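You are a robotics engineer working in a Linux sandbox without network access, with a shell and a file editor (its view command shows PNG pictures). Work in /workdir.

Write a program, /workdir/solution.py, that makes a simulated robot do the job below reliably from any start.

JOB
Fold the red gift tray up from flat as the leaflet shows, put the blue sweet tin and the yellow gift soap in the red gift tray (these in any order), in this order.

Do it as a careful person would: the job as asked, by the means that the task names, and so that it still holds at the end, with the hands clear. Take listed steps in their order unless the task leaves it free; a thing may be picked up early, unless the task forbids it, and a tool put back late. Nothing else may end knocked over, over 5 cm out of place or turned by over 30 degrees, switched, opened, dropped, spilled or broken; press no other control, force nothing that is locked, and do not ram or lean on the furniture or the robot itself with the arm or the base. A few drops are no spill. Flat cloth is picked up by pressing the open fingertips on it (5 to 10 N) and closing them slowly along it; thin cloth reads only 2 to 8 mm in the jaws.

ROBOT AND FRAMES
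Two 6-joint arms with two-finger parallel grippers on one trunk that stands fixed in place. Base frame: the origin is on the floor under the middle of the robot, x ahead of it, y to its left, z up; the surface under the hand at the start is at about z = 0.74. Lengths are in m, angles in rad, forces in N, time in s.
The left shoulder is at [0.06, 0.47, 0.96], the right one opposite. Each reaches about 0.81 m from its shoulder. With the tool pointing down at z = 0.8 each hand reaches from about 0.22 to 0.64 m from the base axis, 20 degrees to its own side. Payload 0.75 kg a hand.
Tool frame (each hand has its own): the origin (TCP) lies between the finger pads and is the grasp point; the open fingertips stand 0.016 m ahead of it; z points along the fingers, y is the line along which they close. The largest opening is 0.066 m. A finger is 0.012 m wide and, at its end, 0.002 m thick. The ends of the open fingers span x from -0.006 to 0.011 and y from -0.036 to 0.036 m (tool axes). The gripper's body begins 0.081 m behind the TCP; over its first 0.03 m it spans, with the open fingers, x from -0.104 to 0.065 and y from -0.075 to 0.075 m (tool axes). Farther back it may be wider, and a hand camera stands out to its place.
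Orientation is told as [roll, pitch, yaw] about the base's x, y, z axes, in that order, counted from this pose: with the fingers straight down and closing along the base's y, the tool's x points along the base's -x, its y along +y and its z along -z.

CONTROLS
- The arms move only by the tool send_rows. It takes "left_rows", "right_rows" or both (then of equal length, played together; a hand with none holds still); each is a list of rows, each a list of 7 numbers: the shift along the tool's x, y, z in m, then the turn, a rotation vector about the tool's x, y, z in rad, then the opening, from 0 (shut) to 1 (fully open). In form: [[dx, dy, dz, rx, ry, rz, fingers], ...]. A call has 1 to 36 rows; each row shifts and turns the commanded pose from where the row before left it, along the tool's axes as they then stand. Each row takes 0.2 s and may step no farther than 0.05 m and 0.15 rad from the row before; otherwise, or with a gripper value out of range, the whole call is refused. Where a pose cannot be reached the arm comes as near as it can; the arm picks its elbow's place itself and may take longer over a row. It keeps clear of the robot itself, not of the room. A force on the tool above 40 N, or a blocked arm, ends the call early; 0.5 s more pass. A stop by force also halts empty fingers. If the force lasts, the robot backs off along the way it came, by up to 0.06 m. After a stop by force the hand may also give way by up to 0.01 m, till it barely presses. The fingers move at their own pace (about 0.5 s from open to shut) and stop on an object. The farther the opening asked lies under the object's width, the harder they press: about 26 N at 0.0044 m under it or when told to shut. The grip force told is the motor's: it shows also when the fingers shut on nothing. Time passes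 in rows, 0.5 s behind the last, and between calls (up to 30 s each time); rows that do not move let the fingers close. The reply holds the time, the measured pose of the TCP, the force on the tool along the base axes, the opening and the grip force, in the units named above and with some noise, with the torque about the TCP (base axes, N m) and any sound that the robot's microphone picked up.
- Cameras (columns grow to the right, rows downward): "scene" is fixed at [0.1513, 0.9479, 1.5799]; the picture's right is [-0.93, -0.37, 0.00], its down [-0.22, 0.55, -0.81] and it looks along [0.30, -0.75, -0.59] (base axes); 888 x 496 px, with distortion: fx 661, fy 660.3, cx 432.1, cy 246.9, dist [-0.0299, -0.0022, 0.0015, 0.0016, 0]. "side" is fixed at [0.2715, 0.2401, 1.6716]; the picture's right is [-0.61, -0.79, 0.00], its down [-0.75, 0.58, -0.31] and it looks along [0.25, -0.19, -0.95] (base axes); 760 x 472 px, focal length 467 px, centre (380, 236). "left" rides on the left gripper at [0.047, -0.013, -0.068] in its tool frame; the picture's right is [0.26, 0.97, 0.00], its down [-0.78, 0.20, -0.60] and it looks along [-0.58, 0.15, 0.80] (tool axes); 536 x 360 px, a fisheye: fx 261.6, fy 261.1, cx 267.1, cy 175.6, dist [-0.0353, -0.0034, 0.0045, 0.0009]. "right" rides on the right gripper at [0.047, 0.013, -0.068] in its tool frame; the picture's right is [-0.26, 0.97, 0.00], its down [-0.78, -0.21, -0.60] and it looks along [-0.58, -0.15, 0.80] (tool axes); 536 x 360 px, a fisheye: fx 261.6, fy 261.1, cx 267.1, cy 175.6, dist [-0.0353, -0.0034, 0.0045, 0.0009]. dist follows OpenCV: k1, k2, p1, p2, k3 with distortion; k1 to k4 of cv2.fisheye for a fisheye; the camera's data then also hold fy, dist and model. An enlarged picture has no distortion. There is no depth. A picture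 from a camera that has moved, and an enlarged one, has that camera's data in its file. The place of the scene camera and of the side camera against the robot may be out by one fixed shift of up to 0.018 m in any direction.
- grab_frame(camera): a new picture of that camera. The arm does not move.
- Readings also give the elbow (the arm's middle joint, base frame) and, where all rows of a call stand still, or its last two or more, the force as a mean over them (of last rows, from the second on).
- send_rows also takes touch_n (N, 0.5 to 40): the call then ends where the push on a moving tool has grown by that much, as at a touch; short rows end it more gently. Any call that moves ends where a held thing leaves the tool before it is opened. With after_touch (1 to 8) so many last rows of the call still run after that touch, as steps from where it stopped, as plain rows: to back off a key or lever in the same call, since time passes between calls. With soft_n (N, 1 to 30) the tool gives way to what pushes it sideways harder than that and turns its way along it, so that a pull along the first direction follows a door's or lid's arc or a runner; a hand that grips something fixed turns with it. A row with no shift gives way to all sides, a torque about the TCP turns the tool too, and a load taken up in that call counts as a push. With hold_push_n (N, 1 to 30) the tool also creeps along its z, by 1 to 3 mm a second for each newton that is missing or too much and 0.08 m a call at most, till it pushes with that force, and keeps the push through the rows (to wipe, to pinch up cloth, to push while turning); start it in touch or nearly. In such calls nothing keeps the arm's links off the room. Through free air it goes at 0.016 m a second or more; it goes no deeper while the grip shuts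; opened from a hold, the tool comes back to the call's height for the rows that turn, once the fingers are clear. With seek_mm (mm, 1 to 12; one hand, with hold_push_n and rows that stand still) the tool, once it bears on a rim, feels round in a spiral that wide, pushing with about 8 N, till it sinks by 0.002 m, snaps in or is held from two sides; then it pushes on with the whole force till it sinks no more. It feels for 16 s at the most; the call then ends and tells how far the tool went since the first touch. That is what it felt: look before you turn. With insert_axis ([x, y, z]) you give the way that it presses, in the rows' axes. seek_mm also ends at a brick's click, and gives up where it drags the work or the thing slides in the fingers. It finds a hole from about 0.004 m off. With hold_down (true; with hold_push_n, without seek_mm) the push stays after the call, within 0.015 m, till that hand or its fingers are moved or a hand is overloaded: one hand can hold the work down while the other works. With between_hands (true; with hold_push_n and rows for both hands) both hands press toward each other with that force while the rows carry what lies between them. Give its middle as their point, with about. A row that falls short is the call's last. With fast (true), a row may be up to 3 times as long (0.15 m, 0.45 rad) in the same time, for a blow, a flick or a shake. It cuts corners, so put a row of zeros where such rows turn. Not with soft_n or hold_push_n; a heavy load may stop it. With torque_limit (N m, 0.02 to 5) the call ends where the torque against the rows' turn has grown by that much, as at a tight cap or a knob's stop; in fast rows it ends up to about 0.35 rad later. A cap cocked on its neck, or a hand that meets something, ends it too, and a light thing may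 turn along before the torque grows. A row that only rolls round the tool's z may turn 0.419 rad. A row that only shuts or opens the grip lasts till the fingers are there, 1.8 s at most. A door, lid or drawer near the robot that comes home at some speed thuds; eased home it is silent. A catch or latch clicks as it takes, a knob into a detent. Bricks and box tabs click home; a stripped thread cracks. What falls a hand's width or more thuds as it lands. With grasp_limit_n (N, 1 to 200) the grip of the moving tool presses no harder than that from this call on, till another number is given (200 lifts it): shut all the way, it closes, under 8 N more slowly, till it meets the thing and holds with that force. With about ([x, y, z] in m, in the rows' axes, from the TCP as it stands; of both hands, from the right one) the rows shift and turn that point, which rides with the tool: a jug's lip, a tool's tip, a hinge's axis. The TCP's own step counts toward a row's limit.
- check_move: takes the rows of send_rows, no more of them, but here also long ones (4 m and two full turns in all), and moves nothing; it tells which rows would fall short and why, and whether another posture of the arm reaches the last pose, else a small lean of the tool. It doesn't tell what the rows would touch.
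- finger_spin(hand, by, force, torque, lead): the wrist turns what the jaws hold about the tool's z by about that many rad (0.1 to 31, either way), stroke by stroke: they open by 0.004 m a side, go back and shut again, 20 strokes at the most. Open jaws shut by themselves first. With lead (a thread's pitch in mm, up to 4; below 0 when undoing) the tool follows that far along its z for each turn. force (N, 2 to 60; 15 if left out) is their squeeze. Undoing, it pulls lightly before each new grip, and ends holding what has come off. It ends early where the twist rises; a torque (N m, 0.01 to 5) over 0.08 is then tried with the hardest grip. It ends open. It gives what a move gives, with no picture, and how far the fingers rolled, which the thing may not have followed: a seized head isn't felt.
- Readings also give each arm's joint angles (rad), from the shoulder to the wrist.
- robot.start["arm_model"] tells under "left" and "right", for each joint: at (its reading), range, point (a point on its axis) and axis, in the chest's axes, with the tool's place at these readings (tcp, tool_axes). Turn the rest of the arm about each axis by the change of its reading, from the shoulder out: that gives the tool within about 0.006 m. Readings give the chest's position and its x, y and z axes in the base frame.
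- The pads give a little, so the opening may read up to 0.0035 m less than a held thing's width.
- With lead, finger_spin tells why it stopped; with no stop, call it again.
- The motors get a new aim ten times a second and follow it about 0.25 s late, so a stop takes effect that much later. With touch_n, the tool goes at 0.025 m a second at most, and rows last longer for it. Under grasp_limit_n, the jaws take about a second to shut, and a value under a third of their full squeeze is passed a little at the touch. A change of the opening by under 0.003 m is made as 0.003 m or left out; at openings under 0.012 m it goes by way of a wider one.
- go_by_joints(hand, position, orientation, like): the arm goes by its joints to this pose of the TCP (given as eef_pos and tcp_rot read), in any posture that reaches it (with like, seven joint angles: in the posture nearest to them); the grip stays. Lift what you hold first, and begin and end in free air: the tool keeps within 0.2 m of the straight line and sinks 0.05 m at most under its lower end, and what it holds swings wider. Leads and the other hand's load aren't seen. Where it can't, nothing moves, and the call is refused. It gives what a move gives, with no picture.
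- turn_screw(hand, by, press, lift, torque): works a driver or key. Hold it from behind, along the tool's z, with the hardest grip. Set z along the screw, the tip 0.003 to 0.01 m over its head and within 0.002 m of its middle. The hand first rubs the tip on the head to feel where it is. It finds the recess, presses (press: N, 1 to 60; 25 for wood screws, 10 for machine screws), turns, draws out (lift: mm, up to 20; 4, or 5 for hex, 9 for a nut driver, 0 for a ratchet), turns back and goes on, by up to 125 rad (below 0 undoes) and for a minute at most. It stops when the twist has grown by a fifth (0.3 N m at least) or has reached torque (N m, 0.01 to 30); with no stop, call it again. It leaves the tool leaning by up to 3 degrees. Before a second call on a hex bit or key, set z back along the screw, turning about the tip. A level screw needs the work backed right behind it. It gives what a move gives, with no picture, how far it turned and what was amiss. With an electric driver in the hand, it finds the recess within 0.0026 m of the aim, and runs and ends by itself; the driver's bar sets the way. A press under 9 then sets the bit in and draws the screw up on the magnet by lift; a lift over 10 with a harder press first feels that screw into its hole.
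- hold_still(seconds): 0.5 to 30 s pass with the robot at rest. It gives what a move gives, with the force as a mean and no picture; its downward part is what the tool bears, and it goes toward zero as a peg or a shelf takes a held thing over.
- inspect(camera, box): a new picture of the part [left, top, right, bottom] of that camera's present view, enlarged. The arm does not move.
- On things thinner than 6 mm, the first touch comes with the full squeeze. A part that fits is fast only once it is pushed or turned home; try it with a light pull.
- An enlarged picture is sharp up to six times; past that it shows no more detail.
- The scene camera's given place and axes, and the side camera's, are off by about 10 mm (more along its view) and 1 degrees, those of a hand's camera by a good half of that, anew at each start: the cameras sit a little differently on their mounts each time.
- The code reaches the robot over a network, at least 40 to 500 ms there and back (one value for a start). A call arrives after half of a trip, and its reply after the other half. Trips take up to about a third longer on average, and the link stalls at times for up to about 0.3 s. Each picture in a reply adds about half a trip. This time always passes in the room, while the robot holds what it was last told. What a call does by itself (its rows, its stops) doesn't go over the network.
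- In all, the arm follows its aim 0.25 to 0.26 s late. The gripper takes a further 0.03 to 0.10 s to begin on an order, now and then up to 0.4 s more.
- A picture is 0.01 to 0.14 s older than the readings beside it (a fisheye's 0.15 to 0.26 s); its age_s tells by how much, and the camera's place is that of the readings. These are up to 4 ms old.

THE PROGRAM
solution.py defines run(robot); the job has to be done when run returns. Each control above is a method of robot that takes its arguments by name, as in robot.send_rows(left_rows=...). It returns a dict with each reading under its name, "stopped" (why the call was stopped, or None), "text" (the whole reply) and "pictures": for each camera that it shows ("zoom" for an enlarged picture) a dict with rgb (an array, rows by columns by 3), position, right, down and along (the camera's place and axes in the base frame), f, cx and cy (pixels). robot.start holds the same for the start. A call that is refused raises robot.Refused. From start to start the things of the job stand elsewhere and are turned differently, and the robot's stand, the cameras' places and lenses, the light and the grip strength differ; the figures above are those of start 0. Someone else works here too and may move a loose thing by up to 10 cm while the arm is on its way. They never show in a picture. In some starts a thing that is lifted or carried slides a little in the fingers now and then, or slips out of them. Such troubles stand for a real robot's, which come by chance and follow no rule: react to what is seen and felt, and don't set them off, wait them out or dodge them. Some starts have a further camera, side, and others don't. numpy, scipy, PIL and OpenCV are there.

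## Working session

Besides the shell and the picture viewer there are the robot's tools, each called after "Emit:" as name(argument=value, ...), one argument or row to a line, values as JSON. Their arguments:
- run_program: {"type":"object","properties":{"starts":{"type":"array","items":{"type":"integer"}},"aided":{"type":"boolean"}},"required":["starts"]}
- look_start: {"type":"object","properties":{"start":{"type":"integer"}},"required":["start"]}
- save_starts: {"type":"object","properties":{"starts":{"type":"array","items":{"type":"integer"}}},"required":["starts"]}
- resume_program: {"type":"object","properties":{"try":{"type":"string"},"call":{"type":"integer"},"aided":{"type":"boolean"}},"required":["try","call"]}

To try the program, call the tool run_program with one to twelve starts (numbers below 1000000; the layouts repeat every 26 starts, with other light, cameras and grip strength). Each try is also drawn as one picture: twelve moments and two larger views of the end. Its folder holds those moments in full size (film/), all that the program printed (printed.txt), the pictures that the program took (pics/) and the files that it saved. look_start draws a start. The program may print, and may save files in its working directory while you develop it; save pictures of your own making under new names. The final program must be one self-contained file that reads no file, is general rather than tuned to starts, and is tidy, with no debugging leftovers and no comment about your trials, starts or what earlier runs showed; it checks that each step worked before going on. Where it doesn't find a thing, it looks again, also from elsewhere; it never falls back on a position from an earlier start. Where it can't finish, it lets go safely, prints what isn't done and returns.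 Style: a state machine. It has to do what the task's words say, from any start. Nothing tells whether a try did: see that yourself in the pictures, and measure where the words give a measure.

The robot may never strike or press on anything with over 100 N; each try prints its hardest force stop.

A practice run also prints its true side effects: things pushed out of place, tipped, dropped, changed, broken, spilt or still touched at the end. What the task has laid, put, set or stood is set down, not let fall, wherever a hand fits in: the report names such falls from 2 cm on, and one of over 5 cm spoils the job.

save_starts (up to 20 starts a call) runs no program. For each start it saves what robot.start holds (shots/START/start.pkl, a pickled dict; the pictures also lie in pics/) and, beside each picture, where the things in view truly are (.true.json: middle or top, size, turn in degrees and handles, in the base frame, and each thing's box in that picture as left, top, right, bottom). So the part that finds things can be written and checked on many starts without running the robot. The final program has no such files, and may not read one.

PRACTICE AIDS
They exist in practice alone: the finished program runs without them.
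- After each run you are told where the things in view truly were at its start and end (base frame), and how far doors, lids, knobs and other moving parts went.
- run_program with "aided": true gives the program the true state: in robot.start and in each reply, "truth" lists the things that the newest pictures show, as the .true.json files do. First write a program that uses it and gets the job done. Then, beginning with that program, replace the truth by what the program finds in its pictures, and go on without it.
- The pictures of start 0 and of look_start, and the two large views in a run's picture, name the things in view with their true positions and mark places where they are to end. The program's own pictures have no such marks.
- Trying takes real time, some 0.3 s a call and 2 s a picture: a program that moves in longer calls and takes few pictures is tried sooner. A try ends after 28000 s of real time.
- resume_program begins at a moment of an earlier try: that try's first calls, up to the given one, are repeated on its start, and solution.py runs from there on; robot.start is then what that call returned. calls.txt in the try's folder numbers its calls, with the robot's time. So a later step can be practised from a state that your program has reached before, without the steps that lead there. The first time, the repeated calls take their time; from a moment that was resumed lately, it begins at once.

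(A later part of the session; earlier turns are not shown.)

Emit:
run_program(
  starts=[1,5,8],
  aided=true,
)

```text
start 1: the program ran to its end; ended at 564 s after 226 calls; force stops 0; side effects: gift tray back is still touched; picture: runs/057_start1/film.png
truly, at the start (base frame, m): red gift tray middle [0.446, 0.099, 0.741], turned 52.0 degrees; blue sweet tin middle [0.534, 0.347, 0.76], turned -130.0 degrees; red gift tray inside top [0.443, 0.101, 0.742], turned 52.0 degrees; yellow gift soap middle [0.546, -0.254, 0.756], turned -120.0 degrees; red gift tray right back ear middle [0.456, 0.264, 0.741], turned to 0.0 degrees (shut 90.0, open 0.0); red gift tray right inner wall middle [0.563, 0.246, 0.741], turned to 0.0 degrees (shut 90.0, open 0.0); red gift tray right wall top middle [0.546, 0.224, 0.741], turned to 0.0 degrees (shut 90.0, open 0.0); red gift tray left inner wall middle [0.329, -0.048, 0.741], turned to 0.0 degrees (shut 90.0, open 0.0); red gift tray right outer wall middle [0.528, 0.202, 0.741], turned to 0.0 degrees (shut 90.0, open 0.0); red gift tray left wall top middle [0.346, -0.027, 0.741], turned to 0.0 degrees (shut 90.0, open 0.0); red gift tray left outer wall middle [0.364, -0.004, 0.741], turned to 0.0 degrees (shut 90.0, open 0.0); red gift tray left front ear middle [0.437, -0.066, 0.741], turned to 0.0 degrees (shut 90.0, open 0.0); red gift tray left back ear middle [0.287, 0.053, 0.741], turned to 0.0 degrees (shut 90.0, open 0.0); red gift tray back wall middle [0.37, 0.159, 0.741], turned to 0.0 degrees (shut 90.0, open 0.0); red gift tray right front ear middle [0.605, 0.145, 0.741], turned to 0.0 degrees (shut 90.0, open 0.0); red gift tray front wall middle [0.522, 0.038, 0.741], turned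 to 0.0 degrees (shut 90.0, open 0.0)
truly, at the end (base frame, m): red gift tray middle [0.392, 0.035, 0.741], turned 91.0 degrees; blue sweet tin middle [0.534, 0.347, 0.76], turned -130.0 degrees; red gift tray inside top [0.388, 0.035, 0.742], turned 91.0 degrees; yellow gift soap middle [0.519, -0.333, 0.756], turned 180.0 degrees; red gift tray left back ear middle [0.351, -0.07, 0.769], turned to 88.5 degrees (shut 90.0, open 0.0); red gift tray back wall middle [0.318, 0.034, 0.767], turned to 82.5 degrees (shut 90.0, open 0.0); red gift tray left outer wall middle [0.394, -0.097, 0.741], turned to 0.2 degrees (shut 90.0, open 0.0); red gift tray left front ear middle [0.44, -0.07, 0.772], turned to 87.9 degrees (shut 90.0, open 0.0); red gift tray left wall top middle [0.394, -0.126, 0.741], turned to -0.1 degrees (shut 90.0, open 0.0); red gift tray left inner wall middle [0.394, -0.154, 0.741], turned to 0.1 degrees (shut 90.0, open 0.0); red gift tray front wall middle [0.47, 0.035, 0.766], turned to 76.2 degrees (shut 90.0, open 0.0); red gift tray right back ear middle [0.348, 0.138, 0.769], turned to 88.3 degrees (shut 90.0, open 0.0); red gift tray right front ear middle [0.437, 0.14, 0.772], turned to 86.9 degrees (shut 90.0, open 0.0); red gift tray right outer wall middle [0.391, 0.167, 0.741], turned to 0.3 degrees (shut 90.0, open 0.0); red gift tray right inner wall middle [0.39, 0.223, 0.741], turned to 0.3 degrees (shut 90.0, open 0.0); red gift tray right wall top middle [0.391, 0.195, 0.741], turned to -0.3 degrees (shut 90.0, open 0.0)
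truly, parts that move: red gift tray right back ear turns from 90 (shut) to 0 (open) degrees: 0 at the start, 0 to 150 on the way, 88.3 at the end; red gift tray right inner wall turns from 90 (shut) to 0 (open) degrees: 0 at the start, 0 to 0.4 on the way, 0.3 at the end; red gift tray right wall top turns from 90 (shut) to 0 (open) degrees: 0 at the start, -0.4 to 0 on the way, -0.3 at the end; red gift tray left inner wall turns from 90 (shut) to 0 (open) degrees: 0 at the start, 0 to 0.1 on the way, 0.1 at the end; red gift tray right outer wall turns from 90 (shut) to 0 (open) degrees: 0 at the start, 0 to 0.6 on the way, 0.3 at the end; red gift tray left wall top turns from 90 (shut) to 0 (open) degrees: 0 at the start, -0.1 to 0 on the way, -0.1 at the end; red gift tray left outer wall turns from 90 (shut) to 0 (open) degrees: 0 at the start, 0 to 1 on the way, 0.2 at the end; red gift tray left front ear turns from 90 (shut) to 0 (open) degrees: 0 at the start, -0.3 to 150.1 on the way, 87.9 at the end

start 5: the program ran to its end; ended at 713 s after 276 calls; force stops 0; side effects: gift tray back is still touched; picture: runs/057_start5/film.png
truly, at the start (base frame, m): red gift tray middle [0.389, 0.203, 0.741], turned 93.0 degrees; blue sweet tin middle [0.663, 0.253, 0.76], turned 23.0 degrees; red gift tray inside top [0.385, 0.203, 0.742], turned 93.0 degrees; yellow gift soap middle [0.488, -0.236, 0.756], turned 95.0 degrees; red gift tray left inner wall middle [0.399, 0.015, 0.741], turned to 0.0 degrees (shut 90.0, open 0.0); red gift tray left wall top middle [0.398, 0.043, 0.741], turned to 0.0 degrees (shut 90.0, open 0.0); red gift tray left back ear middle [0.301, 0.063, 0.741], turned to 0.0 degrees (shut 90.0, open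 0.0); red gift tray left outer wall middle [0.396, 0.071, 0.741], turned to 0.0 degrees (shut 90.0, open 0.0); red gift tray back wall middle [0.292, 0.197, 0.741], turned to -0.0 degrees (shut 90.0, open 0.0); red gift tray right outer wall middle [0.382, 0.335, 0.741], turned to 0.0 degrees (shut 90.0, open 0.0); red gift tray right back ear middle [0.286, 0.332, 0.741], turned to 0.0 degrees (shut 90.0, open 0.0); red gift tray left front ear middle [0.492, 0.073, 0.741], turned to 0.0 degrees (shut 90.0, open 0.0); red gift tray right wall top middle [0.38, 0.363, 0.741], turned to 0.0 degrees (shut 90.0, open 0.0); red gift tray front wall middle [0.486, 0.208, 0.741], turned to 0.0 degrees (shut 90.0, open 0.0); red gift tray right inner wall middle [0.379, 0.391, 0.741], turned to 0.0 degrees (shut 90.0, open 0.0); red gift tray right front ear middle [0.477, 0.343, 0.741], turned to 0.0 degrees (shut 90.0, open 0.0)
truly, at the end (base frame, m): red gift tray middle [0.389, 0.038, 0.741], turned 90.0 degrees; blue sweet tin middle [0.663, 0.253, 0.76], turned 23.0 degrees; red gift tray inside top [0.385, 0.038, 0.742], turned 90.0 degrees; yellow gift soap middle [0.51, -0.331, 0.756], turned 1.0 degrees; red gift tray left back ear middle [0.347, -0.067, 0.769], turned to 87.8 degrees (shut 90.0, open 0.0); red gift tray back wall middle [0.315, 0.037, 0.767], turned to 83.3 degrees (shut 90.0, open 0.0); red gift tray left outer wall middle [0.39, -0.094, 0.741], turned to 0.2 degrees (shut 90.0, open 0.0); red gift tray left front ear middle [0.436, -0.066, 0.772], turned to 88.1 degrees (shut 90.0, open 0.0); red gift tray left wall top middle [0.39, -0.122, 0.741], turned to -0.0 degrees (shut 90.0, open 0.0); red gift tray left inner wall middle [0.391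, -0.15, 0.741], turned to 0.0 degrees (shut 90.0, open 0.0); red gift tray front wall middle [0.466, 0.039, 0.766], turned to 76.8 degrees (shut 90.0, open 0.0); red gift tray right back ear middle [0.346, 0.142, 0.769], turned to 88.3 degrees (shut 90.0, open 0.0); red gift tray right front ear middle [0.434, 0.143, 0.772], turned to 87.5 degrees (shut 90.0, open 0.0); red gift tray right outer wall middle [0.388, 0.17, 0.741], turned to 0.2 degrees (shut 90.0, open 0.0); red gift tray right inner wall middle [0.387, 0.226, 0.741], turned to 0.0 degrees (shut 90.0, open 0.0); red gift tray right wall top middle [0.388, 0.198, 0.741], turned to -0.0 degrees (shut 90.0, open 0.0)
truly, parts that move: red gift tray left inner wall turns from 90 (shut) to 0 (open) degrees: 0 at the start, 0 to 0.2 on the way, 0 at the end; red gift tray left wall top turns from 90 (shut) to 0 (open) degrees: 0 at the start, -0.2 to 0 on the way, -0 at the end; red gift tray left back ear turns from 90 (shut) to 0 (open) degrees: 0 at the start, -1 to 149.5 on the way, 87.8 at the end; red gift tray left outer wall turns from 90 (shut) to 0 (open) degrees: 0 at the start, -0.1 to 1.2 on the way, 0.2 at the end; red gift tray back wall turns from 90 (shut) to 0 (open) degrees: -0 at the start, -0.2 to 128.3 on the way, 83.3 at the end; red gift tray right outer wall turns from 90 (shut) to 0 (open) degrees: 0 at the start, 0 to 8.4 on the way, 0.2 at the end; red gift tray right back ear turns from 90 (shut) to 0 (open) degrees: 0 at the start, 0 to 149.6 on the way, 88.3 at the end; red gift tray left front ear turns from 90 (shut) to 0 (open) degrees: 0 at the start, 0 to 149.4 on the way, 88.1 at the end

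start 8: the program ran to its end; ended at 443 s after 193 calls; force stops 1, the hardest at 40 N; side effects: none; picture: runs/057_start8/film.png
truly, at the start (base frame, m): red gift tray middle [0.419, 0.028, 0.741], turned 112.0 degrees; blue sweet tin middle [0.679, 0.221, 0.76], turned 138.0 degrees; red gift tray inside top [0.416, 0.026, 0.742], turned 112.0 degrees; yellow gift soap middle [0.561, -0.246, 0.756], turned -50.0 degrees; watch pillow middle [0.43, 0.695, 0.758], turned -90.0 degrees; ring pad middle [0.43, 0.605, 0.758], turned -90.0 degrees; lantern panel middle [0.609, -0.74, 0.796], turned -90.0 degrees; lantern panel middle [0.646, -0.74, 0.796], turned -90.0 degrees; teal box lid middle [0.575, 0.65, 0.763], turned -90.0 degrees; battery candle middle [0.62, -0.61, 0.768], turned -90.0 degrees; lantern panel middle [0.683, -0.74, 0.796], turned -90.0 degrees; panel rack middle [0.665, -0.74, 0.752], turned -90.0 degrees
truly, at the end (base frame, m): red gift tray middle [0.344, -0.043, 0.741], turned 94.0 degrees; blue sweet tin middle [0.679, 0.221, 0.76], turned 138.0 degrees; red gift tray inside top [0.34, -0.044, 0.742], turned 94.0 degrees; yellow gift soap middle [0.505, -0.344, 0.756], turned 0.0 degrees; red gift tray left inner wall middle [0.356, -0.231, 0.741], turned to -0.0 degrees (shut 90.0, open 0.0); red gift tray left back ear middle [0.258, -0.184, 0.741], turned to 0.0 degrees (shut 90.0, open 0.0); red gift tray left wall top middle [0.355, -0.203, 0.741], turned to 0.1 degrees (shut 90.0, open 0.0); red gift tray left outer wall middle [0.353, -0.175, 0.741], turned to -0.0 degrees (shut 90.0, open 0.0); red gift tray right inner wall middle [0.332, 0.144, 0.743], turned to 1.2 degrees (shut 90.0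, open 0.0); red gift tray right wall top middle [0.334, 0.117, 0.741], turned to 1.1 degrees (shut 90.0, open 0.0); red gift tray right outer wall middle [0.336, 0.088, 0.741], turned to 0.4 degrees (shut 90.0, open 0.0); red gift tray right back ear middle [0.24, 0.085, 0.741], turned to 0.4 degrees (shut 90.0, open 0.0); red gift tray left front ear middle [0.448, -0.172, 0.745], turned to 1.2 degrees (shut 90.0, open 0.0); red gift tray right front ear middle [0.43, 0.098, 0.745], turned to 0.5 degrees (shut 90.0, open 0.0); red gift tray back wall middle [0.247, -0.05, 0.741], turned to -0.1 degrees (shut 90.0, open 0.0); red gift tray front wall middle [0.441, -0.037, 0.745], turned to 8.3 degrees (shut 90.0, open 0.0)
truly, parts that move: red gift tray right inner wall turns from 90 (shut) to 0 (open) degrees: 0 at the start, 0 to 4.3 on the way, 1.2 at the end; red gift tray right wall top turns from 90 (shut) to 0 (open) degrees: 0 at the start, -0.2 to 4.8 on the way, 1.1 at the end; red gift tray right outer wall turns from 90 (shut) to 0 (open) degrees: 0 at the start, 0 to 9.6 on the way, 0.4 at the end; red gift tray right front ear turns from 90 (shut) to 0 (open) degrees: 0 at the start, 0 to 10.8 on the way, 0.5 at the end; red gift tray left back ear turns from 90 (shut) to 0 (open) degrees: 0 at the start, 0 to 0.2 on the way, 0 at the end; red gift tray right back ear turns from 90 (shut) to 0 (open) degrees: 0 at the start, 0 to 0.9 on the way, 0.4 at the end; red gift tray left inner wall turns from 90 (shut) to 0 (open) degrees: 0 at the start, 0 to 0.6 on the way, -0 at the end; red gift tray left wall top turns from 90 (shut) to 0 (open) degrees: 0 at the start, -0.2 to 0.4 on the way, 0.1 at the end
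```

```bash
cd /workdir; for s in 1 5 8; do echo == $s; W=120 ./lg 057_start$s | tail -n +5; done
```

```text
== 1
[66 124s] SEEN (449,102,-38)  0.97  TRUE (446,99,-38) 
[66 124s] STATE drag_blank far wall
[75 149s] SEEN (377,13,-4)  0.97  TRUE (374,10,-4) 
[75 149s] STATE raise_wall far wall
raise_wall far wall: the wall is not in the fingers
[108 219s] SEEN (372,13,-5) F10 0.97  TRUE (370,10,-5) F11
[108 219s] STATE raise_wall far wall
   EXTRA 120 ['LOST']
[134 292s] SEEN (428,-2,-0) F77 0.99  TRUE (425,-5,0) F76
[134 292s] STATE raise_wall near wall
   EXTRA 149 ['LOST']
[163 373s] SEEN (388,-2,-0) N77 F75 LN14 0.92  TRUE (386,-5,0) N76 F75
[163 373s] STATE fold_ear right near wall
[168 385s] SEEN (390,-36,1) N91 F76 0.86  TRUE (387,-39,1) N83 F75
[179 424s] SEEN (390,-37,1) N108 F75 RN86 0.98  TRUE (388,-40,1) N83 F75 RN88
[179 424s] STATE fold_ear right far wall
[191 461s] SEEN (390,-36,1) N109 F76 RN86 RF86 0.98  TRUE (388,-39,1) N83 F76 RN88 RF88
[191 461s] STATE fold_ear left near wall
[198 473s] SEEN (388,-36,1) N80 F75 LN18 RN80 RF89 0.88  TRUE (388,-39,1) N77 F76 RN88 RF88
[203 488s] SEEN (395,36,-0) N85 F77 LN14 RN80 RF86 0.91  TRUE (392,33,0) N82 F76 RN88 RF88
[214 526s] SEEN (394,37,-0) N79 F77 LN86 RN80 RF88 1.00  TRUE (392,34,0) N82 F76 LN88 RN88 RF88
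[214 526s] STATE fold_ear left far wall
[226 564s] SEEN (395,38,1) N80 F77 LN86 LF90 RN80 RF86 1.00  TRUE (392,35,1) N82 F76 LN88 LF87 RN88 RF88
[226 564s] STATE raise_end left
stopped
[226 564s] END (392,35,1) N82 F76 LN88 LF87 RN88 RF88
== 5
[66 134s] SEEN (399,201,2)  1.00  TRUE (389,203,3) 
[66 134s] STATE drag_blank far wall
[74 159s] SEEN (382,21,-1)  1.00  TRUE (375,22,0) 
[74 159s] STATE raise_wall far wall
raise_wall far wall: the wall is not in the fingers
[107 234s] SEEN (372,21,-2)  0.99  TRUE (365,23,-1) F5
[107 234s] STATE raise_wall far wall
raise_wall far wall: the wall is not in the fingers
[142 312s] SEEN (360,15,-2)  0.97  TRUE (354,16,-1) F6
[142 312s] STATE drag_blank far wall
[150 333s] SEEN (368,5,-1)  0.98  TRUE (362,7,0) F6
[150 333s] STATE raise_wall far wall
   EXTRA 168 ['LOST']
[182 426s] SEEN (429,-3,-1) F78 0.99  TRUE (421,-1,0) F76
[182 426s] STATE raise_wall near wall
   EXTRA 199 ['LOST']
[213 514s] SEEN (390,-1,-1) N76 F77 0.96  TRUE (382,0,0) N76 F76
[213 514s] STATE fold_ear right near wall
[218 528s] SEEN (390,-38,-0) N83 F77 LN12 0.99  TRUE (381,-36,0) N83 F76
[229 568s] SEEN (390,-38,0) N82 F77 LN15 RN86 0.97  TRUE (383,-36,1) N83 F76 RN88
[229 568s] STATE fold_ear right far wall
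[241 607s] SEEN (390,-38,0) N82 F77 LN18 RN86 RF86 0.98  TRUE (383,-36,1) N83 F77 RN88 RF88
[241 607s] STATE fold_ear left near wall
[248 619s] SEEN (389,-39,0) N76 F78 RN84 RF87 0.98  TRUE (383,-37,1) N76 F77 RN88 RF88
[253 633s] SEEN (396,37,-0) N83 F78 RN84 RF85 0.93  TRUE (386,39,1) N83 F76 RN88 RF88
[264 673s] SEEN (396,36,-1) N84 F77 LN86 RN84 RF87 0.97  TRUE (388,38,0) N83 F76 LN88 RN88 RF88
[264 673s] STATE fold_ear left far wall
[276 712s] SEEN (397,36,-0) N84 F78 LN86 LF87 RN84 RF87 0.96  TRUE (389,38,0) N83 F77 LN88 LF88 RN88 RF88
[276 712s] STATE raise_end left
stopped
[276 712s] END (389,38,0) N83 F77 LN88 LF88 RN88 RF88
== 8
[66 144s] SEEN (431,30,22)  1.00  TRUE (419,28,22) 
[66 144s] STATE drag_blank far wall
[77 171s] SEEN (390,4,5)  1.00  TRUE (379,2,5) 
[77 171s] STATE drag_blank far wall
[89 198s] SEEN (381,1,2)  1.00  TRUE (370,-1,2) 
[89 198s] STATE raise_wall far wall
   EXTRA 104 ['stopped in row 5 (R): the force on the tool passed its limit at 40 N (the readings are from after the sto
raise_wall far wall: stopped in row 5 (R): the force on the tool passed its limit at 40 N (the readings are from after t
[119 270s] SEEN (360,-21,2)  0.96  TRUE (349,-22,2) 
[119 270s] STATE drag_blank far wall
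[127 291s] SEEN (380,-1,2)  0.99  TRUE (369,-3,2) 
[127 291s] STATE raise_wall far wall
raise_wall far wall: the wall is not in the fingers
[160 366s] SEEN (369,-24,4)  0.98  TRUE (357,-26,4) 
[160 366s] STATE raise_wall far wall
raise_wall far wall: the wall is not in the fingers
[193 442s] SEEN (355,-42,4)  0.92  TRUE (344,-43,4) F8
[193 442s] STATE drag_blank far wall
stopped
[193 442s] END (344,-43,4) F8
```

```bash
cd /workdir/src; wc -l *.py; cat build.sh; cat a_arm.py
```

```text
  424 a_arm.py
   37 b2_cal.py
  342 b_vision.py
  565 c_steps.py
    2 d_run.py
   91 dev.py
    7 ed.py
   21 k1.py
    9 k2.py
   18 k3.py
   10 k4.py
   41 mock.py
   22 tv1.py
   15 tv2.py
 1604 total
#!/bin/bash
# usage: build.sh final | build.sh 'python lines for the dev harness'
cd /workdir/src
if [ "$1" = final ]; then cat a_arm.py b_vision.py b2_cal.py c_steps.py d_run.py > ../solution.py
else cat a_arm.py b_vision.py b2_cal.py c_steps.py d_run.py dev.py > ../solution.py; echo "$1" >> ../solution.py; fi
python -m py_compile ../solution.py && rm -rf ../__pycache__
"""Folds the red gift tray up from its flat blank and puts the sweet tin and the gift soap in it.

The job is a state machine (class Job). Its hub, 'survey', measures the tray and the two gifts in
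fresh pictures and picks the first step that is still open, so every step is checked before the
next one begins, and a step that did not hold is simply done again.
"""
import re
from collections import Counter
from dataclasses import dataclass, replace
from itertools import product

import cv2
import numpy as np
from scipy.optimize import least_squares
from scipy.spatial import cKDTree
from scipy.spatial.transform import Rotation

# ------------------------------------------------------------------------------------ geometry

HANDS = ('left', 'right')
SIDE = {'left': 1, 'right': -1}
OTHER = {'left': 'right', 'right': 'left'}
AHEAD, LEFT, UP = np.eye(3)
TABLE = 0.74
OPEN = 0.066
TIP = np.array([0.0025, 0.0, 0.016])        # middle between the fingertips, in the tool frame
FINGERS_DOWN = np.diag([-1.0, 1.0, -1.0])
DEG = np.pi / 180


class Trouble(Exception):
    """A step cannot go on; the job lets go, looks again and decides anew."""


def norm(vector):
    return float(np.linalg.norm(vector))


def unit(vector):
    return np.asarray(vector, float) / max(norm(vector), 1e-9)


def turned(rotation_vector):
    return cv2.Rodrigues(np.asarray(rotation_vector, float))[0]


def turn_of(matrix):
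    return Rotation.from_matrix(matrix).as_rotvec()


def pointing(fingers, closing):
    """The tool's axes for fingers that point one way and close along another."""
    z = unit(fingers)
    y = unit(closing - z * (closing @ z))
    return np.column_stack([np.cross(y, z), y, z])


@dataclass(frozen=True)
class Pose:
    """Where the fingertips are to be, how far apart, and with what force they are to push."""
    tip: np.ndarray
    rot: np.ndarray
    width: float = 0.0
    force: np.ndarray = 0.0

    def but(self, shift=0.0, **changes):
        return replace(self, **{'tip': self.tip + shift, **changes})

    def finger(self, toward):
        """The tip of the finger that lies on the given side."""
        closing = self.rot[:, 1]
        return self.tip + np.sign(closing @ toward) * closing * self.width / 2

    def by_finger(self, toward):
        """This pose, shifted so that the finger on the given side stands where the middle was."""
        return self.but(self.tip - self.finger(toward))

    def blend(self, other, share):
        return Pose(self.tip + share * (other.tip - self.tip),
                    self.rot @ turned(share * turn_of(self.rot.T @ other.rot)),
                    self.width + share * (other.width - self.width),
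                    self.force + share * (other.force - self.force))


class Frame:
    """Axes on the table top: x across the tray, away from the robot; y along it, to the left."""

    def __init__(self, x, y, yaw):
        self.yaw = yaw
        self.origin = np.array([x, y, TABLE])
        self.axes = turned(UP * yaw)
        self.across, self.along = self.axes.T[:2]

    def at(self, x, y, z):
        return self.origin + self.axes @ (x, y, z)

    def local(self, point):
        return (point - self.origin) @ self.axes

    def blend(self, other, share):
        x, y, _ = self.origin + share * (other.origin - self.origin)
        return Frame(x, y, self.yaw + share * (other.yaw - self.yaw))


# ---------------------------------------------------------------------------------------- arms

def box_surface(*spans):
    grid = np.meshgrid(*[np.linspace(a, b, int((b - a) / 0.008) + 2) for a, b in spans])
    points = np.stack([g.ravel() for g in grid], 1)
    return points[np.any([np.isclose(points[:, i], e) for i, s in enumerate(spans) for e in s], 0)]


GRIPPER_BODY = np.vstack([box_surface((-0.022, 0.022), (-0.075, 0.075), (-0.100, -0.072)),
                          box_surface((0.030, 0.065), (-0.030, 0.030), (-0.100, -0.060)),
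                          box_surface((-0.104, -0.020), (-0.028, 0.028), (-0.140, -0.085)),
                          box_surface((-0.035, 0.035), (-0.040, 0.040), (-0.220, -0.100))]) - TIP
FINGER = np.array([(side * (0.006 + 0.29 * min(back, 0.065)), y, -back)
                   for back in np.linspace(0, 0.088, 15) for side in (-1, 0, 1)
                   for y in (0.087 * back, 0.002 + min(0.47 * back, 0.03))])
JOINTS = [0, 1, 3, 4, 5, 6]                             # the third listed joint does not exist
STIFFNESS = np.array([100, 200, 300, 40, 60, 20.0])     # N m / rad
FRICTION_LAG = np.array([3, 15, 8, 5, 5, 4]) * 1e-3     # rad
SAG = np.array([-1, -7, 0, -3, -1, 0]) * 1e-3           # rad


def hand_points(pose):
    finger = FINGER + (0, pose.width / 2, 0)
    return np.vstack([GRIPPER_BODY, finger, finger * (1, -1, 1)]) @ pose.rot.T + pose.tip


def room_gap(pose):
    """The room between the gripper's body and the table, the leaflet and the robot's stand."""
    x, _, z = (GRIPPER_BODY @ pose.rot.T + pose.tip).T
    return np.min([z - TABLE, 0.61 + 0.45 * (z - TABLE) - x, np.maximum(x - 0.18, z - 0.86)])


class Arm:
    """One arm: its kinematics, the errors of its readings, and what it was last told."""

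    def __init__(self, start, hand):
        model = start['arm_model'][hand]
        chest, axes = np.array(start['chest position']), np.array(start['chest axes'])
        self.hand = hand
        self.home = np.array(model['at'])[JOINTS]
        self.limits = np.array(model['range'])[JOINTS].T
        self.points = np.array(model['point'])[JOINTS] @ axes + chest
        self.axes = np.array([unit(a) for a in np.array(model['axis'])[JOINTS] @ axes])
        self.tcp = np.array(model['tcp']) @ axes + chest
        self.rot = Rotation.from_matrix((np.array(model['tool_axes']) @ axes).T).as_matrix()
        self.shoulder = self.points[1]
        self.errors = np.zeros(15)      # joint offsets, base shift, camera shift, camera turn
        self.lead = {way: SAG + way * FRICTION_LAG for way in (1, -1)}
        self.take(start)
        self.resync()
        self.goal = self.pose
        picture = start['pictures'][hand]
        tcp, rot = self.read
        self.camera_place = (picture['position'] - tcp) @ rot
        self.camera_axes = rot.T @ camera_axes(picture)

    def chain(self, q):
        """The TCP, the tool's axes, and each joint's point and axis."""
        rot, shift, points, axes = np.eye(3), np.zeros(3), [], []
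        for point, axis, angle in zip(self.points, self.axes, q - self.home):
            points.append(rot @ point + shift)
            axes.append(rot @ axis)
            rot = rot @ turned(axis * angle)
            shift = points[-1] - rot @ point
        return rot @ self.tcp + shift, rot @ self.rot, np.array(points), np.array(axes)

    def solve(self, tcp, rot, q, offsets=0.0):
        """Joint readings near q that give this TCP, or None."""
        for _ in range(60):
            now, now_rot, points, axes = self.chain(q + offsets)
            miss = np.r_[tcp - now, 0.3 * cv2.Rodrigues(rot @ now_rot.T)[0].ravel()]
            if norm(miss) < 5e-5:
                break
            jacobian = np.vstack([np.cross(axes, now - points).T, 0.3 * axes.T])
            step = jacobian.T @ np.linalg.solve(jacobian @ jacobian.T + 2e-5 * np.eye(6), miss)
            q = np.clip(q + step * min(1, 0.4 / np.abs(step).max()), *self.limits)
        return q if norm(miss) < 1e-3 else None

    def true_pose(self, q, errors=None):
        errors = self.errors if errors is None else errors
        tcp, rot = self.chain(q + errors[:6])[:2]
        return Pose(tcp + rot @ TIP + errors[6:9], rot)

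    def true_camera(self, q, errors=None):
        errors = self.errors if errors is None else errors
        pose = self.true_pose(q, errors)
        return (pose.tip + pose.rot @ (self.camera_place + errors[9:12] - TIP),
                pose.rot @ turned(errors[12:]) @ self.camera_axes)

    def joints_for(self, pose, near=None):
        """Joint readings for a true pose, near the given ones or else with the elbow up."""
        tcp = pose.tip - pose.rot @ TIP - self.errors[6:9]
        if near is None:
            bearing = [np.arctan2(*(p - self.shoulder)[1::-1]) for p in (tcp, self.tcp)]
            near = np.array([self.home[0] + (bearing[0] - bearing[1]) * self.axes[0, 2],
                             0.5, 1.0, 0.0, 1.4, 0.0])
            _, rot, _, axes = self.chain(near)
            rest = rot.T @ pose.rot
            roll = np.arctan2(rest[1, 0] - rest[0, 1], rest[0, 0] + rest[1, 1])
            near[5] = np.clip(roll * np.sign(axes[5] @ rot[:, 2]), -3, 3)
        return self.solve(tcp, pose.rot, near, self.errors[:6])

    def command_for(self, q, force, sliding):
        """The TCP to ask for, so that the soft joints come to q and push with the force."""
        tcp, rot, points, axes = self.chain(q)
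        torques = np.cross(axes, tcp + rot @ TIP - points) @ (force + np.zeros(3))
        lead = (self.lead[1] * (1 + sliding) + self.lead[-1] * (1 - sliding)) / 2
        return self.chain(q + torques / STIFFNESS + lead)[:2]

    def learn_lag(self):
        """After a move through free air: adapts the lead that beats each joint's friction."""
        for way, lead in self.lead.items():
            lead += 0.6 * np.clip(self.q_goal - self.q, -0.01, 0.01) * (self.sliding == way)
            np.clip(lead, SAG + way * FRICTION_LAG - 0.015, SAG + way * FRICTION_LAG + 0.015, lead)

    def take(self, reply):
        def reading(name):
            return np.array(reply[f'{self.hand}_{name}'])
        self.read = (reading('eef_pos'),
                     Rotation.from_euler('xyz', reading('tcp_rot')).as_matrix() @ FINGERS_DOWN)
        q = reading('joint angles')[JOINTS]
        exact = self.solve(*self.read, q)
        self.q = q if exact is None else exact
        self.width = float(reading('gripper_width'))
        self.torque = reading('torque')

    def resync(self):
        """After a stop the robot takes the pose where it stands as the commanded one."""
        self.command, self.q_goal, self.sliding = self.read, self.q, np.zeros(6)

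    def anchor(self):
        """Takes the place that the fingertips have really got to as the goal."""
        self.goal = self.goal.but(tip=self.pose.tip)
        q = self.joints_for(self.goal, self.q)
        self.q_goal = self.q if q is None else q
        return self.goal

    @property
    def pose(self):
        return self.true_pose(self.q).but(width=min(self.width, OPEN))

    def solid(self, pose, q):
        """Points on the hand, and along the forearm."""
        points = self.chain(q)[2]
        return hand_points(pose), np.linspace(points[2], points[4], 12)


def arm_gap(one, other):
    (hand, forearm), (other_hand, other_forearm) = one, other
    tree, other_tree = cKDTree(hand), cKDTree(other_hand)
    return min(tree.query(other_hand, distance_upper_bound=0.1)[0].min(),
               tree.query(other_forearm)[0].min() - 0.045,
               other_tree.query(forearm)[0].min() - 0.045)


class Body:
    """Moves both arms along true fingertip poses."""

    def __init__(self, robot):
        self.robot = robot
        self.arms = {hand: Arm(robot.start, hand) for hand in HANDS}
        self.lost_hold = False

    def call(self, control, **arguments):
        try:
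            reply = getattr(self.robot, control)(**arguments)
        except self.robot.Refused as refusal:
            raise Trouble(f'{control} was refused: {refusal}')
        if 'left_eef_pos' in reply:
            for arm in self.arms.values():
                arm.take(reply)
        return reply

    def wait(self, seconds):
        self.call('hold_still', seconds=seconds)

    def margin(self, hand, poses, other=None):
        """How much room is left along these poses; negative where they are out of reach."""
        arm, fellow = self.arms[hand], self.arms[OTHER[hand]]
        q = fellow.q_goal if other is None else fellow.joints_for(other)
        if q is None:
            return -1.0
        obstacle, q, least = fellow.solid(other or fellow.goal, q), None, 0.03
        for pose in poses:
            q = arm.joints_for(pose, q)
            if q is None:
                return -1.0
            least = min(least, arm_gap(arm.solid(pose, q), obstacle), room_gap(pose) + 0.01,
                        0.01 + 0.05 * (arm.limits[1, 5] - abs(q[5])), 0.06 * (q[2] - 0.1))
        return least

    def move(self, paths, step=0.025, turn=0.11, unstick=True, dwell=2, rest=True, **options):
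        """Takes each hand through its poses, in rows no longer than step and turn."""
        paths = {hand: [self.arms[hand].goal] + (path if isinstance(path, list) else [path])
                 for hand, path in paths.items()}
        counts = np.max([[int(np.ceil(max(norm(b.tip - a.tip) / step, norm(b.force - a.force) / 6,
                                          norm(turn_of(a.rot.T @ b.rot)) / turn, 1) - 1e-6))
                          for a, b in zip(path, path[1:])] for path in paths.values()], 0)
        commands, ends = {}, {}
        for hand, path in paths.items():
            arm, commands[hand] = self.arms[hand], []
            q, sliding = arm.q_goal, arm.sliding
            for a, b, count in zip(path, path[1:], counts):
                for share in np.arange(1, count + 1) / count:
                    pose, before = a.blend(b, share), q
                    q = arm.joints_for(pose, q)
                    if q is None:
                        raise Trouble(f'the {hand} hand cannot reach {pose.tip.round(3)}')
                    sliding = np.clip((q - before) / 0.0015, -1, 1) * unstick
                    commands[hand].append((*arm.command_for(q, pose.force, sliding), pose.width))
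            commands[hand] += commands[hand][-1:] * dwell
            commands[hand] += [(*arm.command_for(q, pose.force, 0), pose.width)] * rest
            ends[hand] = path[-1], q, sliding
        for hand, end in ends.items():
            arm = self.arms[hand]
            arm.goal, arm.q_goal, arm.sliding = end
        self.play(commands, options)

    def play(self, commands, options):
        """Sends commanded poses as rows; goes on where a springy hold gave way."""
        total, done = len(next(iter(commands.values()))), 0
        idle = {hand: [(*arm.command, arm.goal.width)] * total for hand, arm in self.arms.items()}
        self.lost_hold = False
        while done < total:
            rows, sources = {hand: [] for hand in commands}, []
            while done < total:
                steps = {hand: (self.arms[hand].command, path[done])
                         for hand, path in commands.items()}
                parts = 1 + int(max(max(norm(b[0] - a[0]) / 0.049,
                                        norm(turn_of(a[1].T @ b[1])) / 0.149)
                                    for a, b in steps.values()))
                if len(sources) + parts > 36:
                    break
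                for hand, ((tcp, rot), (new_tcp, new_rot, width)) in steps.items():
                    twist = turn_of(rot.T @ new_rot) / parts
                    for part in range(parts):
                        shift = (new_tcp - tcp) @ rot @ turned(twist * part) / parts
                        rows[hand].append(np.r_[shift, twist, np.clip(width / OPEN, 0, 1)].tolist())
                    self.arms[hand].command = new_tcp, new_rot
                sources += [done] * parts
                done += 1
            reply = self.call('send_rows', **{f'{h}_rows': r for h, r in rows.items()}, **options)
            row = re.search(r'stopped in row (\d+)', reply['text'])
            if reply['stopped'] and row and 'held thing' in reply['text']:
                self.lost_hold = True
                done = max(0, min(sources[int(row.group(1)) - 1], total - 2))
                commands = {**idle, **commands}
                for arm in self.arms.values():
                    arm.command = arm.read
            elif reply['stopped'] or 'out of reach' in reply['text']:
                for hand, arm in self.arms.items():
                    if reply['stopped'] or f'{hand} hand out of reach' in reply['text']:
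                        arm.resync()
                    arm.goal, arm.q_goal = arm.pose.but(width=arm.goal.width), arm.q
                raise Trouble(reply['stopped'] or 'a pose was out of reach')

    def grip(self, hand, width, limit=200):
        arm = self.arms[hand]
        arm.goal = arm.goal.but(width=width)
        self.play({hand: [(*arm.command, width)]}, {'grasp_limit_n': limit})
        return arm.width

    def rise(self, hands, height=0.1):
        """Takes the force off and goes straight up."""
        slack = {hand: self.arms[hand].goal.but(force=0.0) for hand in hands}
        self.move({hand: [pose, above(pose, height)] for hand, pose in slack.items()},
                  dwell=0, rest=False)

    def fly(self, goals, height=0.1):
        """Rises, swings over to each goal along a line in joint space, and comes down on it."""
        paths = {}
        for hand, goal in goals.items():
            arm = self.arms[hand]
            first, last = above(arm.goal, height), above(goal, height)
            start, end = arm.joints_for(first, arm.q_goal), arm.joints_for(last)
            if start is None or end is None:
                raise Trouble(f'the {hand} hand finds no way to {goal.tip.round(3)}')
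            paths[hand] = [first]
            for share in np.arange(1, 7) / 6:
                rot = arm.true_pose(start + share * (end - start)).rot
                paths[hand].append(first.blend(last, share).but(rot=rot))
                if arm.joints_for(paths[hand][-1], start + share * (end - start)) is None:
                    paths[hand][-1] = paths[hand][-1].but(
                        tip=arm.true_pose(start + share * (end - start)).tip)
            paths[hand].append(goal)
        self.move(paths, step=0.04, turn=0.14)
        for hand in goals:
            self.arms[hand].learn_lag()

    def creep(self, goals, lead, tolerance=0.002):
        """Closes the level gap that friction leaves to each goal, by a lead at the most."""
        for _ in range(4):
            misses = {h: (goal.tip - self.arms[h].pose.tip) * (1, 1, 0) for h, goal in goals.items()}
            if max(map(norm, misses.values())) < tolerance:
                break
            ahead = {h: self.arms[h].goal.tip + misses[h] - goal.tip for h, goal in goals.items()}
            self.move({h: goal.but(unit(ahead[h]) * min(norm(ahead[h]), lead))
                       for h, goal in goals.items()}, step=0.004, unstick=False, rest=False)

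    def land(self, goals, way, force=5):
        """Sets the fingers down; one that is off along the way is lifted and set down anew."""
        aims = goals
        for _ in range(4):
            self.move({hand: aim.but(UP * 0.012) for hand, aim in aims.items()}, step=0.006, dwell=0)
            self.move({hand: aim.but(force=-force * UP) for hand, aim in aims.items()}, step=0.004)
            misses = {hand: (goals[hand].tip - self.arms[hand].pose.tip) @ way for hand in aims}
            aims = {hand: aims[hand].but(miss * way) for hand, miss in misses.items()
                    if abs(miss) > 0.0016}
            if not aims:
                break


def upright(pose):
    return pose.but(rot=pointing(-UP, pose.rot[:, 1]))


def above(pose, height):
    return pose.but(UP * max(0, TABLE + height - pose.tip[2]), force=0.0)
```

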